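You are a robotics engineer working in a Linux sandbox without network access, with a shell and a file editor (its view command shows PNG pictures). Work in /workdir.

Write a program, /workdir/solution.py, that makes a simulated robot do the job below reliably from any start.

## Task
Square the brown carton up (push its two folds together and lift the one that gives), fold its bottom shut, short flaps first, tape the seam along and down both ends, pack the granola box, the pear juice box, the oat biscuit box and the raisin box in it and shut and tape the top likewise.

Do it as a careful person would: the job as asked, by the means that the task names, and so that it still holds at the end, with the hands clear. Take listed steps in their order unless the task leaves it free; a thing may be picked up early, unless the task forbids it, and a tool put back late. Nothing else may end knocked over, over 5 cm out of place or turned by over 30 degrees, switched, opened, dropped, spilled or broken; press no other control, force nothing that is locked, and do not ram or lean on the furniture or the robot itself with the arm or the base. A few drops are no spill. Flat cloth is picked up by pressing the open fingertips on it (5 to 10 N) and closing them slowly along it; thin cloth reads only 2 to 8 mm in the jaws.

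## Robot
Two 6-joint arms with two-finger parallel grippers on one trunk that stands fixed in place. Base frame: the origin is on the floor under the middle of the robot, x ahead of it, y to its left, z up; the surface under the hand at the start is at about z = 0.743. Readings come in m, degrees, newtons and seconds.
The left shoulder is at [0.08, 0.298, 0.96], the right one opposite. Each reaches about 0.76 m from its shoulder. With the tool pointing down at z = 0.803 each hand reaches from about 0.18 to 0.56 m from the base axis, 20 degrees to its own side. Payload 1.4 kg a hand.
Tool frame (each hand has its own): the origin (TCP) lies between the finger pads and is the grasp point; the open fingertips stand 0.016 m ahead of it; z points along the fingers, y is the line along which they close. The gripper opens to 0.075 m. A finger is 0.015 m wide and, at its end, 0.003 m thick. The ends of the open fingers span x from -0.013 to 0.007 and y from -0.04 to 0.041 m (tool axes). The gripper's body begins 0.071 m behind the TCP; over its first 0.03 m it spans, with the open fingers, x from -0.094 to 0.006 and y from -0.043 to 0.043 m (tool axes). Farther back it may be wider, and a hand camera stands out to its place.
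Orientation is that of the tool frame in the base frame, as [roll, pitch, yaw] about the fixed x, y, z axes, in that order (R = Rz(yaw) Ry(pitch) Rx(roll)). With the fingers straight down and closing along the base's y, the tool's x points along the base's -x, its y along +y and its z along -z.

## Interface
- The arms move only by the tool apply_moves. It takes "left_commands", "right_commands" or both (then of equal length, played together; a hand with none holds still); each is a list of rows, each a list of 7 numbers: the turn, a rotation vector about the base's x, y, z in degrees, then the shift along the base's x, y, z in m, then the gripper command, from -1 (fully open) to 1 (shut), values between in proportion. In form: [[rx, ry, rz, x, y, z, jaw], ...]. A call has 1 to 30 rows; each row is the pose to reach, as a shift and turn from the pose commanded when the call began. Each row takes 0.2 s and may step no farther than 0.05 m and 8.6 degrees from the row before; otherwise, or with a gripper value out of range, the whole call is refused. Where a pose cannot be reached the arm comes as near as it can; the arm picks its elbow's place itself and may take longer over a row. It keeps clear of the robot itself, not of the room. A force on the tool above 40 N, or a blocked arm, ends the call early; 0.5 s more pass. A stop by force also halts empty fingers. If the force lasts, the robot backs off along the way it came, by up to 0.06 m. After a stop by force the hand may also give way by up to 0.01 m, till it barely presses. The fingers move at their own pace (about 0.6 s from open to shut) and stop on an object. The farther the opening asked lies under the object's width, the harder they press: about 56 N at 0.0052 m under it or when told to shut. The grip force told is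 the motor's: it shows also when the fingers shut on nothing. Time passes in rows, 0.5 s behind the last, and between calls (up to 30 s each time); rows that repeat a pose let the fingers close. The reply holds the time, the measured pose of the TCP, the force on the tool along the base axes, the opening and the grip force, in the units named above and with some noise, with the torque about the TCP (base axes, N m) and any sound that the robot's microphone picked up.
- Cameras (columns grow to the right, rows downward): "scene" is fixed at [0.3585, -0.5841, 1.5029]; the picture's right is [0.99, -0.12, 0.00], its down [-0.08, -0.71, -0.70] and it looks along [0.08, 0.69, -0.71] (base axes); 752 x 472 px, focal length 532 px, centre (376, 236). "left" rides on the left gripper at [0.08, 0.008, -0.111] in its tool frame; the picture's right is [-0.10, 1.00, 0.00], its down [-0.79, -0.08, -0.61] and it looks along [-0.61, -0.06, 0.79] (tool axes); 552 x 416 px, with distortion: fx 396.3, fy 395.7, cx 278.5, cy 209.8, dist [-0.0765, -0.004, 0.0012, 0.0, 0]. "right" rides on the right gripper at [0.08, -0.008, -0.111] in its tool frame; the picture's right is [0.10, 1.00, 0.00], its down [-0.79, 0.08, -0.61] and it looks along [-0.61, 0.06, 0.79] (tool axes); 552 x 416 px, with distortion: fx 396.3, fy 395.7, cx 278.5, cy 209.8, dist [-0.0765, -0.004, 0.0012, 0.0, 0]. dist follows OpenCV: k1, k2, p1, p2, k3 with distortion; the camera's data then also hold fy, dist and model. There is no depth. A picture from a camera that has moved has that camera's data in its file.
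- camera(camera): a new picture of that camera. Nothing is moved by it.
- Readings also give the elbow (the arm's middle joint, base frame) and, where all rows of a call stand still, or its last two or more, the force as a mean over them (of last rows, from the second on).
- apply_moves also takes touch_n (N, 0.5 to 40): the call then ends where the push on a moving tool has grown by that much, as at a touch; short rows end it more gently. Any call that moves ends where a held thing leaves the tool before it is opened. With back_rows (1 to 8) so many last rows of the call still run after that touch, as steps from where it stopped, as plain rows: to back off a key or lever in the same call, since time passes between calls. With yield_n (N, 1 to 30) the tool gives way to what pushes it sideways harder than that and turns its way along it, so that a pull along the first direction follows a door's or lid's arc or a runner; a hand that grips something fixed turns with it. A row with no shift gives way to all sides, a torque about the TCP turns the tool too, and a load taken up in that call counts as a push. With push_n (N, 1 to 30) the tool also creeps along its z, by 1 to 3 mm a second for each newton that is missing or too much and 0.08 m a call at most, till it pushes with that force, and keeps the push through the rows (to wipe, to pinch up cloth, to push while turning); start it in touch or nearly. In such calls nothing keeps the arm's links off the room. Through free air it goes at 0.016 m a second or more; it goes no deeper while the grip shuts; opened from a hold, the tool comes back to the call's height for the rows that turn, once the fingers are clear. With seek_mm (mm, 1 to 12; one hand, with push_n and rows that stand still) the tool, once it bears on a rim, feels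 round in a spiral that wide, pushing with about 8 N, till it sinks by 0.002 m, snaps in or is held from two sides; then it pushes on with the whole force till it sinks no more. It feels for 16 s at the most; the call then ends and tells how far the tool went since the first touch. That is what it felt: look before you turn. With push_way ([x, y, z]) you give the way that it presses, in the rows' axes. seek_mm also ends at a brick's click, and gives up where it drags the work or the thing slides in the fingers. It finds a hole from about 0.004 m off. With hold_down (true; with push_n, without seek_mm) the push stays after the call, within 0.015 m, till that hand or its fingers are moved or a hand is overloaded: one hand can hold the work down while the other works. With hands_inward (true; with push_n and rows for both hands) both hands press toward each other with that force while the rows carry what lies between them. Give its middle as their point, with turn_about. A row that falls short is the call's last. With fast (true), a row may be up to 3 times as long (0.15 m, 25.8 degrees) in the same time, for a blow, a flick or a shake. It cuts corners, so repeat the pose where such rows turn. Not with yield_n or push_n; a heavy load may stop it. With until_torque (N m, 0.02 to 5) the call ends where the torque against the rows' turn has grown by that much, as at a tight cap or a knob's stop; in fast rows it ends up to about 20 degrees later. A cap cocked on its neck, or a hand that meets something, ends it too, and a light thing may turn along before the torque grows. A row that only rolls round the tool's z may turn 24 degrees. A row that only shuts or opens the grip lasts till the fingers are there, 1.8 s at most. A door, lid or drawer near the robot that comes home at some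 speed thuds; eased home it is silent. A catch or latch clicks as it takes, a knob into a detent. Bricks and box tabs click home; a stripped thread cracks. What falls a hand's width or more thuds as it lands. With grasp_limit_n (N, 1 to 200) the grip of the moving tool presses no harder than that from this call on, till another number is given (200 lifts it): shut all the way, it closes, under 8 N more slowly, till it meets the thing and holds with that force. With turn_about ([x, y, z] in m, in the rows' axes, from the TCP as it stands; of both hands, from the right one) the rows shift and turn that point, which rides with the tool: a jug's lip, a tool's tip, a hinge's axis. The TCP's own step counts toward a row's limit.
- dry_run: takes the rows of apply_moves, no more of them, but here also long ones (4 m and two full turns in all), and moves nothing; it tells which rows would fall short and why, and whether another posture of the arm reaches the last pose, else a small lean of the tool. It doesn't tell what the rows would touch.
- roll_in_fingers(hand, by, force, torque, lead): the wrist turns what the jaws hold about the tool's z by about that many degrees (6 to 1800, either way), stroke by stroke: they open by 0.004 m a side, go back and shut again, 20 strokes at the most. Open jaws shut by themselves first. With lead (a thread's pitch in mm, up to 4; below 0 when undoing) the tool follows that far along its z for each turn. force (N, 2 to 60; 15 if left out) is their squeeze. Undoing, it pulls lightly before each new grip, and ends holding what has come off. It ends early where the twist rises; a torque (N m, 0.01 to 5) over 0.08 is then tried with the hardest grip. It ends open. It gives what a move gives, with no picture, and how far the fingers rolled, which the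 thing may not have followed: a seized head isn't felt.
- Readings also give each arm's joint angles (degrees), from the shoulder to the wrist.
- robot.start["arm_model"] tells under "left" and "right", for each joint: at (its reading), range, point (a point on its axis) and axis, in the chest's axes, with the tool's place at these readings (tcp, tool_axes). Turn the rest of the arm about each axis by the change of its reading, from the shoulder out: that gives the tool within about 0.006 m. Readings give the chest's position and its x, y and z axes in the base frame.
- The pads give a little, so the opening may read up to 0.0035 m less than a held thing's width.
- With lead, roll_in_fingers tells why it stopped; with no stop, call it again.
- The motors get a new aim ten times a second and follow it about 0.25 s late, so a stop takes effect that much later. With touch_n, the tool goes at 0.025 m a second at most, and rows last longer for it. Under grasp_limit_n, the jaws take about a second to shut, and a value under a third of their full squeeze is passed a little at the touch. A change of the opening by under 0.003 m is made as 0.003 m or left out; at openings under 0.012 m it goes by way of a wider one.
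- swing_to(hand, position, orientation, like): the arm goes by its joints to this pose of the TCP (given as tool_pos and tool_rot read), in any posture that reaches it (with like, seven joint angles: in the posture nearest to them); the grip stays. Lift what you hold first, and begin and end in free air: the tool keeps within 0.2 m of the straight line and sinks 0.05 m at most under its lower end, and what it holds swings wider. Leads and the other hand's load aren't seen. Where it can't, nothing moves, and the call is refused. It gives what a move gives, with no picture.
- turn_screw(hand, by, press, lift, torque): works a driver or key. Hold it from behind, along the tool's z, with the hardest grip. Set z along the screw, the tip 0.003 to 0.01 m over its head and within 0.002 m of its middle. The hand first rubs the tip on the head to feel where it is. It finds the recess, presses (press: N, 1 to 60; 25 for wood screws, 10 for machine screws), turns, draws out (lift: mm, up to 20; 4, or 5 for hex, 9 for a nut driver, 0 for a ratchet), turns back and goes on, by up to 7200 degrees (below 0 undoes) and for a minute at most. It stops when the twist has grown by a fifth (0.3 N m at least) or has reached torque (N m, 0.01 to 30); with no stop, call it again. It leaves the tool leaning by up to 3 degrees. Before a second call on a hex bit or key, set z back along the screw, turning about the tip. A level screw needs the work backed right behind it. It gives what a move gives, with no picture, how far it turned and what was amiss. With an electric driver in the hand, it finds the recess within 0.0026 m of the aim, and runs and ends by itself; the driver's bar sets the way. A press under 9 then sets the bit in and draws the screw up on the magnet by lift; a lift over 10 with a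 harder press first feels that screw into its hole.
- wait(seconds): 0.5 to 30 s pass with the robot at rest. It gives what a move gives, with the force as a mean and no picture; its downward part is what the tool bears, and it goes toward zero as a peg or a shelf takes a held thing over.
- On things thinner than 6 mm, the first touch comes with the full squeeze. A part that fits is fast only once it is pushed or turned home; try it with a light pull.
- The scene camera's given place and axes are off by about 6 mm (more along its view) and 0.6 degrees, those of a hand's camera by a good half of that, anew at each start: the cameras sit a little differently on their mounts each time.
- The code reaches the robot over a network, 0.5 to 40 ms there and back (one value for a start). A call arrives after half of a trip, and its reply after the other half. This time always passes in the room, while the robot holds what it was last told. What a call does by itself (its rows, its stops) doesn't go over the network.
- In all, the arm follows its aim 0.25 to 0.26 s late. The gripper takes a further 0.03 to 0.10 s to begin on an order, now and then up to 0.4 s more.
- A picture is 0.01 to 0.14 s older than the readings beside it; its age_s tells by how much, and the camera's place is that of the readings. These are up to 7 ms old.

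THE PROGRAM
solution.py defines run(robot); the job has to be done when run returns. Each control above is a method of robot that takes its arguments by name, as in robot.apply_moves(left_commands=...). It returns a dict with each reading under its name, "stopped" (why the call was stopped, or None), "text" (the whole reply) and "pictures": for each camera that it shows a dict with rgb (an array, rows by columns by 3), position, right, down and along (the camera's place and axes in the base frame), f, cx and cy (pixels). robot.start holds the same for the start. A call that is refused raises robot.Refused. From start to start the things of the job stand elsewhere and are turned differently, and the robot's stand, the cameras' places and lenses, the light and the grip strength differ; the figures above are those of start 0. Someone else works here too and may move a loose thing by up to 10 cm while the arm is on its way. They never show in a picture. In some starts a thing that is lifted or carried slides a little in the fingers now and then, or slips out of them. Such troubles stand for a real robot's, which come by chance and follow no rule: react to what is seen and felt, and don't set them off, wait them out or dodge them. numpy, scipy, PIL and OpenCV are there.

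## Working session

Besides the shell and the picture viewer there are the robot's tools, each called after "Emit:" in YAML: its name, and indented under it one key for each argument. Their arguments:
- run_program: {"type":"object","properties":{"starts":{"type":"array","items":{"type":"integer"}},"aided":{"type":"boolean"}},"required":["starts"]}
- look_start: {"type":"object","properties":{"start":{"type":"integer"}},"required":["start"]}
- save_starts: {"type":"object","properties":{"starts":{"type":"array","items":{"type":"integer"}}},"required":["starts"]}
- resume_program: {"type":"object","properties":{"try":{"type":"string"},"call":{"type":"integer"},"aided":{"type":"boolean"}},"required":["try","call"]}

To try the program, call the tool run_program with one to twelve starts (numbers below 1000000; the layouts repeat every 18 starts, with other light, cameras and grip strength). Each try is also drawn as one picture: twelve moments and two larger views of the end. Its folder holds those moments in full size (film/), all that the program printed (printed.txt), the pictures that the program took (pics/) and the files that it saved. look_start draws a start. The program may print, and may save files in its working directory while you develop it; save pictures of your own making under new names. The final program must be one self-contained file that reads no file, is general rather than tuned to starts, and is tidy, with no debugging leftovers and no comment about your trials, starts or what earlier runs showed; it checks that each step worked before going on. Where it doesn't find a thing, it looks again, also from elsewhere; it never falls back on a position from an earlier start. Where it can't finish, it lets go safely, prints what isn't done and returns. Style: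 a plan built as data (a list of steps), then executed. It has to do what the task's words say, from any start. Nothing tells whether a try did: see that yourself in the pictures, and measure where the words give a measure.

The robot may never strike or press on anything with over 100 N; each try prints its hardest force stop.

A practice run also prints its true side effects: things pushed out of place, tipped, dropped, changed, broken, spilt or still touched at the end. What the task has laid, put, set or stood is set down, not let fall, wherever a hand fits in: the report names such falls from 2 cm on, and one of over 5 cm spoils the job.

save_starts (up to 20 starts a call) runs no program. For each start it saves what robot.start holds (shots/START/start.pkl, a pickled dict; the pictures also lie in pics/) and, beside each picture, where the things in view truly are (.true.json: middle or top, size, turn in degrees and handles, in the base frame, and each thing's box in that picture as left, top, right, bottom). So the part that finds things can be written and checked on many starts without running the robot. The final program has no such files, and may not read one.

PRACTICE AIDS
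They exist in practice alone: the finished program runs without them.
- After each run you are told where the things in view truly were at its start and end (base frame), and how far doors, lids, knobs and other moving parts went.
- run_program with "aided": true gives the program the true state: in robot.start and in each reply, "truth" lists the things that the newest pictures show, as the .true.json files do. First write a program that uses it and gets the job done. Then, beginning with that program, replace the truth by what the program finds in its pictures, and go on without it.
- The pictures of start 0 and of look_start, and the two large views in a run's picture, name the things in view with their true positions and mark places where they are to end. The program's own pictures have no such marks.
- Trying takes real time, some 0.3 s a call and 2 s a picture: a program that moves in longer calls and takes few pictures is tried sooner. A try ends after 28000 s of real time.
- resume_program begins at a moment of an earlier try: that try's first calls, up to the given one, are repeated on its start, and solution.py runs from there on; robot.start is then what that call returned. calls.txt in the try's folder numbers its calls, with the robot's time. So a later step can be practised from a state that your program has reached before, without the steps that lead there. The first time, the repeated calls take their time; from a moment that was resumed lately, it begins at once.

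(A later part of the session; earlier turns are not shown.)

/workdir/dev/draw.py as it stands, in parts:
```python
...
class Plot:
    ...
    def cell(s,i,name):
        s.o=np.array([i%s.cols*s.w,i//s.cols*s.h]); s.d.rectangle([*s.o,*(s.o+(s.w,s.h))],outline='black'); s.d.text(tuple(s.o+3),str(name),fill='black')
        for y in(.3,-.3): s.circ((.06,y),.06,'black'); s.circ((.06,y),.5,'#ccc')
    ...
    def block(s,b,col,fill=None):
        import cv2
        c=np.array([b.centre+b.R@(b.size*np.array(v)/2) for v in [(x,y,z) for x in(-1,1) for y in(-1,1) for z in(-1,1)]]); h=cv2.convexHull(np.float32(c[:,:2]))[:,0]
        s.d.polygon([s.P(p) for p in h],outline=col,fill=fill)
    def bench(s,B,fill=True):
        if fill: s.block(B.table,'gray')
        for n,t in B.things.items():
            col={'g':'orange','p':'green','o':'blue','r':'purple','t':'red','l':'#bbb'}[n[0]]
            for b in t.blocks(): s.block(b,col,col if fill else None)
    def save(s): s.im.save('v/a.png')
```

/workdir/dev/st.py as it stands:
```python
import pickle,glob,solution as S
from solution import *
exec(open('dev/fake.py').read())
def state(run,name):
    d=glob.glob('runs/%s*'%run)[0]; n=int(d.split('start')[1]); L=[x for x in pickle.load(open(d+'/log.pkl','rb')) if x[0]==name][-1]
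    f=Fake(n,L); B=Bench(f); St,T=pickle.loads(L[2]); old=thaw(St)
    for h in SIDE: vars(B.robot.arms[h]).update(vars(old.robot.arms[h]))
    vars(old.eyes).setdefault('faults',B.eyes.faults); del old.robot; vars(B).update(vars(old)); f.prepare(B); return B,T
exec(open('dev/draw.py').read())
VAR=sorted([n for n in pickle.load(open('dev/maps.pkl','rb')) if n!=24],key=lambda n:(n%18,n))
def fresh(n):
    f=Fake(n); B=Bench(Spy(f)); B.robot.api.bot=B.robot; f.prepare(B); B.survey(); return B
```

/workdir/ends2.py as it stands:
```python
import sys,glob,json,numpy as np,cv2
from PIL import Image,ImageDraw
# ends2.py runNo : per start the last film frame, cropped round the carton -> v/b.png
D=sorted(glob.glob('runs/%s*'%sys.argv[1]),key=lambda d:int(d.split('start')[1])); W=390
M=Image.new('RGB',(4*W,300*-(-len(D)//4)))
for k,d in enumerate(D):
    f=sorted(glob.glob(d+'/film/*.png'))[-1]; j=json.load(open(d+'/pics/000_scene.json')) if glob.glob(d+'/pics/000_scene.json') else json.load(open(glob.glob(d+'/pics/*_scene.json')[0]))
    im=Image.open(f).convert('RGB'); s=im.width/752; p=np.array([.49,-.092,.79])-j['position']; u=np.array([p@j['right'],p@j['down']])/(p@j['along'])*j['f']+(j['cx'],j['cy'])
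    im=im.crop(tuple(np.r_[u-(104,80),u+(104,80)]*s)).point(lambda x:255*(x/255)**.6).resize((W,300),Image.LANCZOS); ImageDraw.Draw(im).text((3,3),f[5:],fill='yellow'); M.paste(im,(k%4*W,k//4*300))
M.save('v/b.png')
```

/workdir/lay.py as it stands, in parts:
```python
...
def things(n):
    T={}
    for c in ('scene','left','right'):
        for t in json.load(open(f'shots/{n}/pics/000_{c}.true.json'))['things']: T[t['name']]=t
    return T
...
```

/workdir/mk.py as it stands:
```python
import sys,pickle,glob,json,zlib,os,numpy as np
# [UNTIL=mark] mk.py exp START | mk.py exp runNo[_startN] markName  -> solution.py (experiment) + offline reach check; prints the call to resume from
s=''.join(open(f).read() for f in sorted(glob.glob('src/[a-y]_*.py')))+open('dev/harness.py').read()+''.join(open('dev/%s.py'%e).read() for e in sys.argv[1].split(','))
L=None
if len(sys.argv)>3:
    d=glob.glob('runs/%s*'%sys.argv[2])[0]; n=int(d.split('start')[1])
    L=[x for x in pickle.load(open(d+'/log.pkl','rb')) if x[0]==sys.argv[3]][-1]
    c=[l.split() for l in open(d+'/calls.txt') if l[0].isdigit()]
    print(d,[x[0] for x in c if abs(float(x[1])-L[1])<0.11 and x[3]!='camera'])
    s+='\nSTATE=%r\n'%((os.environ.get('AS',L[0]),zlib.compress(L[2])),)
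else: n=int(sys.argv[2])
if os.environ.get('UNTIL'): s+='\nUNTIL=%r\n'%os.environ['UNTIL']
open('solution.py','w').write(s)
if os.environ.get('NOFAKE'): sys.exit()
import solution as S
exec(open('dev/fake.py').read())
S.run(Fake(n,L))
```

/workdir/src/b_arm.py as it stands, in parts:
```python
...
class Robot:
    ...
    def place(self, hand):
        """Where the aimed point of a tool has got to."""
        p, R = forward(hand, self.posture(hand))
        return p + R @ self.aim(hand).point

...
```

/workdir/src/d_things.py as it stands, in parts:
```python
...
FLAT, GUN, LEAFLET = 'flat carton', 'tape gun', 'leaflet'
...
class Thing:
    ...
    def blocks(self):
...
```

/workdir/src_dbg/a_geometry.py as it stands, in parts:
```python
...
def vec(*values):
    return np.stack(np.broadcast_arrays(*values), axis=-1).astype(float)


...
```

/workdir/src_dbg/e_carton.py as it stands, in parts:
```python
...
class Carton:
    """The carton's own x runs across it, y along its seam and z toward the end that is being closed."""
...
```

View /workdir/v/b.png

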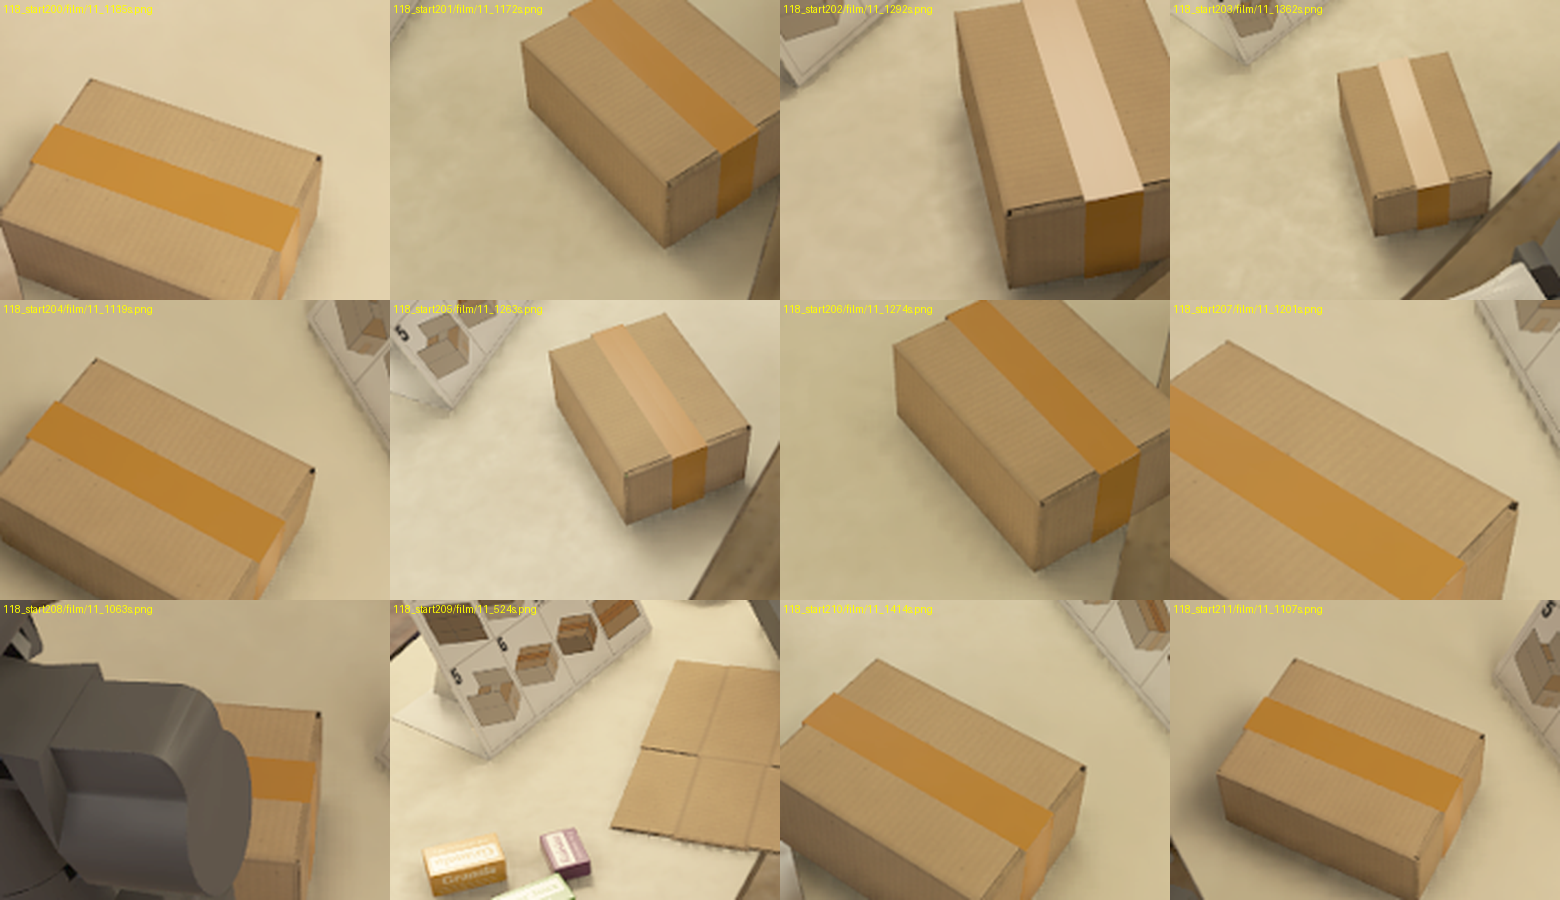

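```bash
cd /workdir; cat dev/draw.py dev/fake.py dev/all.py; cut -c1-150 /tmp/fake11.txt | grep -v -E "spot|sight|contrast" | head -70
```

```text
from PIL import Image,ImageDraw
import numpy as np
class Plot:
    def __init__(s,n,cols=7,k=190):
        s.k=k; s.w=int(1.6*k); s.h=int(1.05*k); s.cols=cols; s.im=Image.new('RGB',(s.w*cols,s.h*-(-n//cols)),'white'); s.d=ImageDraw.Draw(s.im)
    def cell(s,i,name):
        s.o=np.array([i%s.cols*s.w,i//s.cols*s.h]); s.d.rectangle([*s.o,*(s.o+(s.w,s.h))],outline='black'); s.d.text(tuple(s.o+3),str(name),fill='black')
        for y in(.3,-.3): s.circ((.06,y),.06,'black'); s.circ((.06,y),.5,'#ccc')
    def P(s,p): return tuple(s.o+np.array([(.75-p[1])*s.k,(1.05-p[0])*s.k]))
    def circ(s,c,r,col):
        a=np.linspace(-1.7,1.7,30) if r>.2 else np.linspace(0,6.3,20); s.d.line([s.P((c[0]+r*np.cos(t),c[1]+r*np.sin(t))) for t in a],fill=col)
    def block(s,b,col,fill=None):
        import cv2
        c=np.array([b.centre+b.R@(b.size*np.array(v)/2) for v in [(x,y,z) for x in(-1,1) for y in(-1,1) for z in(-1,1)]]); h=cv2.convexHull(np.float32(c[:,:2]))[:,0]
        s.d.polygon([s.P(p) for p in h],outline=col,fill=fill)
    def bench(s,B,fill=True):
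        if fill: s.block(B.table,'gray')
        for n,t in B.things.items():
            col={'g':'orange','p':'green','o':'blue','r':'purple','t':'red','l':'#bbb'}[n[0]]
            for b in t.blocks(): s.block(b,col,col if fill else None)
    def save(s): s.im.save('v/a.png')
class Fake:
    Refused=KeyError; offsets=[[0]*6]*2
    def __init__(s,n,L=None):
        s.n=n; s.L=L; s.d=pickle.load(open(f'shots/{n if n<108 else n%18}/start.pkl','rb')); s.d['text']='time_s\nheard: rip'
        if L: s.d=dict(pickle.loads(L[2])[0]['robot']['reply'],pictures=s.d['pictures'],text='time_s\nheard: rip')
        s.start=dict(s.d)
    def prepare(s,B):
        s.B=B
        def survey():
            th,tab,_=pickle.load(open('dev/maps.pkl','rb'))[s.n]; B.table=S.Block(**tab); B.things={k:S.Thing(k,*v) for k,v in th.items()}
            f=B.things.pop(S.FLAT); B.z=f.place[2]; B.carton=B.last_seen=S.Carton(f.place,S.wrap(f.yaw+90)); B.gun_home=B.things.get(S.GUN)
            for a,o in zip(B.robot.arms.values(),s.offsets): a.offsets=S.vec(*o); a.start_from(a.command.p,a.command.R)
            B.look()
        B.survey=survey; S.check_tape=lambda b: b.look(); S.Roller.sight=lambda r: r.bench.robot.move(right=r.at(*S.IN_SIGHT))
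        B.spot=lambda *a: True; B.view=lambda *a: None
    def apply_moves(s,**k):
        for h in S.SIDE:
            if h+'_commands' in k:
                a=s.B.robot.arms[h]; p,R=S.forward(h,a.q-S.misreading(h,a.q,a.offsets)); s.d[h+'_tool_pos']=p; s.d[h+'_tool_rot']=S.Rotation.from_matrix(R).as_euler('xyz',degrees=True); p=S.forward(h,a.q)[0]
                w=[0.0217 if n==S.GUN else S.SIZE[n][1]-0.003 for n,t in s.B.things.items() if t.blocks()[0].distance(p)<0.005]
                s.d[h+'_opening']=a.opening or (s.d[h+'_opening'] if a.weight else w[0] if w else 0.0027); n=len(k[h+'_commands'])
        s.d['time_s']=round(s.d['time_s']+0.2*n+0.5,1)
        return dict(s.d)
    def camera(s,**k): return dict(s.d)
    wait=swing_to=camera
# python3 dev/all.py [variants] : whole plan on the Fake
import sys,os,io,contextlib,re,multiprocessing as mp
os.environ['V']='100000'; os.environ['OMP_NUM_THREADS']=os.environ['OPENBLAS_NUM_THREADS']='1'
exec(open('dev/st.py').read())
if os.environ.get("OFF"): Fake.offsets=eval(os.environ["OFF"])
def one(n):
    f=io.StringIO()
    with contextlib.redirect_stdout(f): S.run(Fake(n))
    o=f.getvalue(); open('/tmp/fake%d.txt'%n,'w').write(o); L=o.split('\n')
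    bad=[l[:110] for l in L if l and not l.startswith((' ','==','{'))]
    return '%3d %s shifts %d picks %d drags %d | %s'%(n,L[-3][8:],o.count('> plan_shift'),o.count('> pick_up'),o.count('> drag'),' ; '.join(dict.fromkeys(bad)))
with mp.Pool(2) as p:
    for r in p.imap(one,list(map(int,sys.argv[1:])) or VAR): print(r,flush=True)
== mark survey 3.3 cpu 0
 [0. 0. 0. 0. 0. 0.] [0. 0. 0. 0. 0. 0.]
   peek#0 t=3 | err ? ? wall None 
  > choose_station (0.28 -0.17 -59) -> (0.32 -0.08 -10) spare 0.010 
  > choose_station (0.28 -0.17 -59) -> (0.32 -0.08 -10) spare 0.010 
  > drag oat biscuit box (0.63 -0.07 141) -> (0.60 -0.06 141) right z [ 0.46  0.19 -0.87] nx -0.00
  > pick_up oat biscuit box (0.60 -0.06 321) off 0.000 dip 45
  > put_down (0.55 0.29 -1)
  > drag granola box (0.69 0.02 9) -> (0.68 0.10 9) left z [ 0.7  -0.31 -0.64] nx -0.00
  > pick_up pear juice box (0.36 0.12 58) off 0.000 dip 55
  > put_down (0.60 0.19 18)
  > pick_up raisin box (0.49 0.17 286) off 0.000 dip 70
  > put_down (0.55 0.09 -23)
  > plan_shift (0.28 -0.17 -59) -> (0.32 -0.08 -27)
  > plan_shift (0.32 -0.08 -27) -> (0.29 -0.08 -10)
  > plan_shift (0.29 -0.08 -10) -> (0.32 -0.08 -10)
== mark square 234.5 cpu 27
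  > choose_station (0.34 0.08 -10) -> (0.34 0.08 -10) spare 0.010 
  > pinch_flap left at [ 87. -60. 113.] z [-0.19 -0.5  -0.84] x [-0.11  0.87 -0.49]
== mark stand 257.8 cpu 29
  > choose_station (0.38 0.01 0) -> (0.40 -0.06 0) spare 0.015 
  > pinch_flap right at [-87. -15. 123.] z [-0.    0.34 -0.94] x [ 0.   -0.94 -0.34]
  > pinch_flap right at [-10. 122. 120.] z [ 0.64  0.   -0.77] x [-0.77  0.   -0.64]
  > choose_station (0.40 -0.06 0) -> (0.40 -0.06 0) spare 0.015 
  > pinch_flap right at [ -10. -122.  120.] z [ 0.64  0.   -0.77] x [-0.77 -0.   -0.64]
  > choose_station (0.40 -0.06 0) -> (0.40 -0.06 0) spare 0.028 
== mark shorts 343.5 cpu 31
  > choose_station (0.40 -0.06 0) -> (0.43 -0.03 56) spare 0.006 
  > plan_shift (0.40 -0.06 0) -> (0.43 -0.03 56)
  > choose_station (0.43 -0.03 56) -> (0.43 -0.03 56) spare 0.024 
  > pinch_flap left at [ 87.  15. 123.] z [ 0.   -0.5  -0.87] x [-0.    0.87 -0.5 ]
== mark longs 430.2 cpu 42
  > choose_station (0.43 -0.03 56) -> (0.43 -0.03 56) spare 0.006 
  > pick_up tape gun (0.18 -0.57 351) off -0.060 dip 80
  > put_down (0.18 -0.57 351)
== mark tape 546.2 cpu 49
  > choose_station (0.43 -0.03 56) -> (0.44 0.00 0) spare 0.021 
  > pick_up raisin box (0.55 0.09 -23) off 0.000 dip 70
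  > put_down (0.45 0.21 -13)
  > plan_shift (0.43 -0.03 56) -> (0.44 0.00 0)
  > choose_station (0.44 0.00 0) -> (0.44 0.00 -10) spare 0.012 
  > plan_shift (0.44 0.00 0) -> (0.44 0.00 -10)
== mark flip 649.4 cpu 57
  > choose_station (0.44 0.00 -10) -> (0.41 -0.03 -40) spare 0.018 
  > plan_shift (0.44 0.00 -10) -> (0.41 -0.03 -40)
  > pick_up oat biscuit box (0.55 0.29 -1) off -0.015 dip 70
== mark pack1 711.9 cpu 60
  > choose_station (0.41 -0.03 -40) -> (0.41 -0.03 -40) spare 0.018 
  > pick_up pear juice box (0.60 0.19 18) off 0.000 dip 65
== mark pack2 751.4 cpu 61
  > choose_station (0.41 -0.03 -40) -> (0.41 -0.03 -40) spare 0.018 
  > pick_up raisin box (0.45 0.21 -13) off 0.000 dip 70
== mark pack3 788.5 cpu 62
  > choose_station (0.41 -0.03 -40) -> (0.41 -0.03 -40) spare 0.018 
  > pick_up granola box (0.68 0.10 9) off 0.000 dip 45
  > put_down (0.55 0.27 -4)
  > pick_up granola box (0.55 0.27 -4) off -0.015 dip 70
== mark pack4 848.1 cpu 63
  > choose_station (0.41 -0.03 -40) -> (0.41 -0.03 -40) spare 0.021 
  > pinch_flap left at [-10. 122. 120.] z [ 0.34  0.   -0.94] x [-0.94  0.   -0.34]
  > choose_station (0.41 -0.03 -40) -> (0.41 -0.03 -40) spare 0.021 
  > pinch_flap left at [ -10. -122.  120.] z [ 0.34  0.   -0.94] x [-0.94 -0.   -0.34]
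  > choose_station (0.41 -0.03 -40) -> (0.43 -0.06 0) spare 0.023 
  > plan_shift (0.41 -0.03 -40) -> (0.43 -0.06 0)
== mark shorts2 932.0 cpu 64
  > choose_station (0.43 -0.06 0) -> (0.41 0.05 66) spare 0.006 
  > choose_station (0.43 -0.06 0) -> (0.41 0.05 66) spare 0.006 
  > plan_shift (0.43 -0.06 0) -> (0.41 0.05 43)
  > plan_shift (0.41 0.05 43) -> (0.41 0.05 66)
  > choose_station (0.42 0.05 66) -> (0.42 0.05 66) spare 0.021 
```

```bash
cd /workdir && python3 mk.py p 14 && cat > /tmp/d1.py <<'E'
exec(open('dev/st.py').read())
P=Plot(4,2,480)
for i,n in enumerate((11,7,24,89)):
    try: B=fresh(n)
    except Exception as e: print(n,e); continue
    P.cell(i,n); P.bench(B); P.block(B.carton.blocks()[0],'brown')
    if n==11:
        P.block(Carton(vec(.274,-.078,B.z),-25.).blocks()[0],'red'); P.block(Carton(vec(.32,-.08,B.z),-10.).blocks()[0],'green')
        P.block(Carton(vec(.43,-.03,B.z),56.,0.,0.).blocks()[0],'blue')
    if n==7: P.block(Carton(vec(.44,-.03,B.z),56.,0.,0.).blocks()[0],'blue')
    print(n,{k:(t.place[:2].round(3),round(t.yaw)) for k,t in B.things.items() if k in(GUN,LEAFLET)})
P.save()
E
python3 /tmp/d1.py
```

```text
kinematics ok, cpu 24
11 {'tape gun': (array([ 0.182, -0.571]), 351), 'leaflet': (array([ 0.538, -0.352]), -135)}
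7 {'leaflet': (array([0.798, 0.321]), -48), 'tape gun': (array([ 0.727, -0.118]), 55)}
24 {'tape gun': (array([1.088, 0.087]), 181), 'leaflet': (array([0.721, 0.496]), -81)}
89 {'tape gun': (array([ 0.108, -0.584]), 306), 'leaflet': (array([ 0.606, -0.445]), -127)}
```

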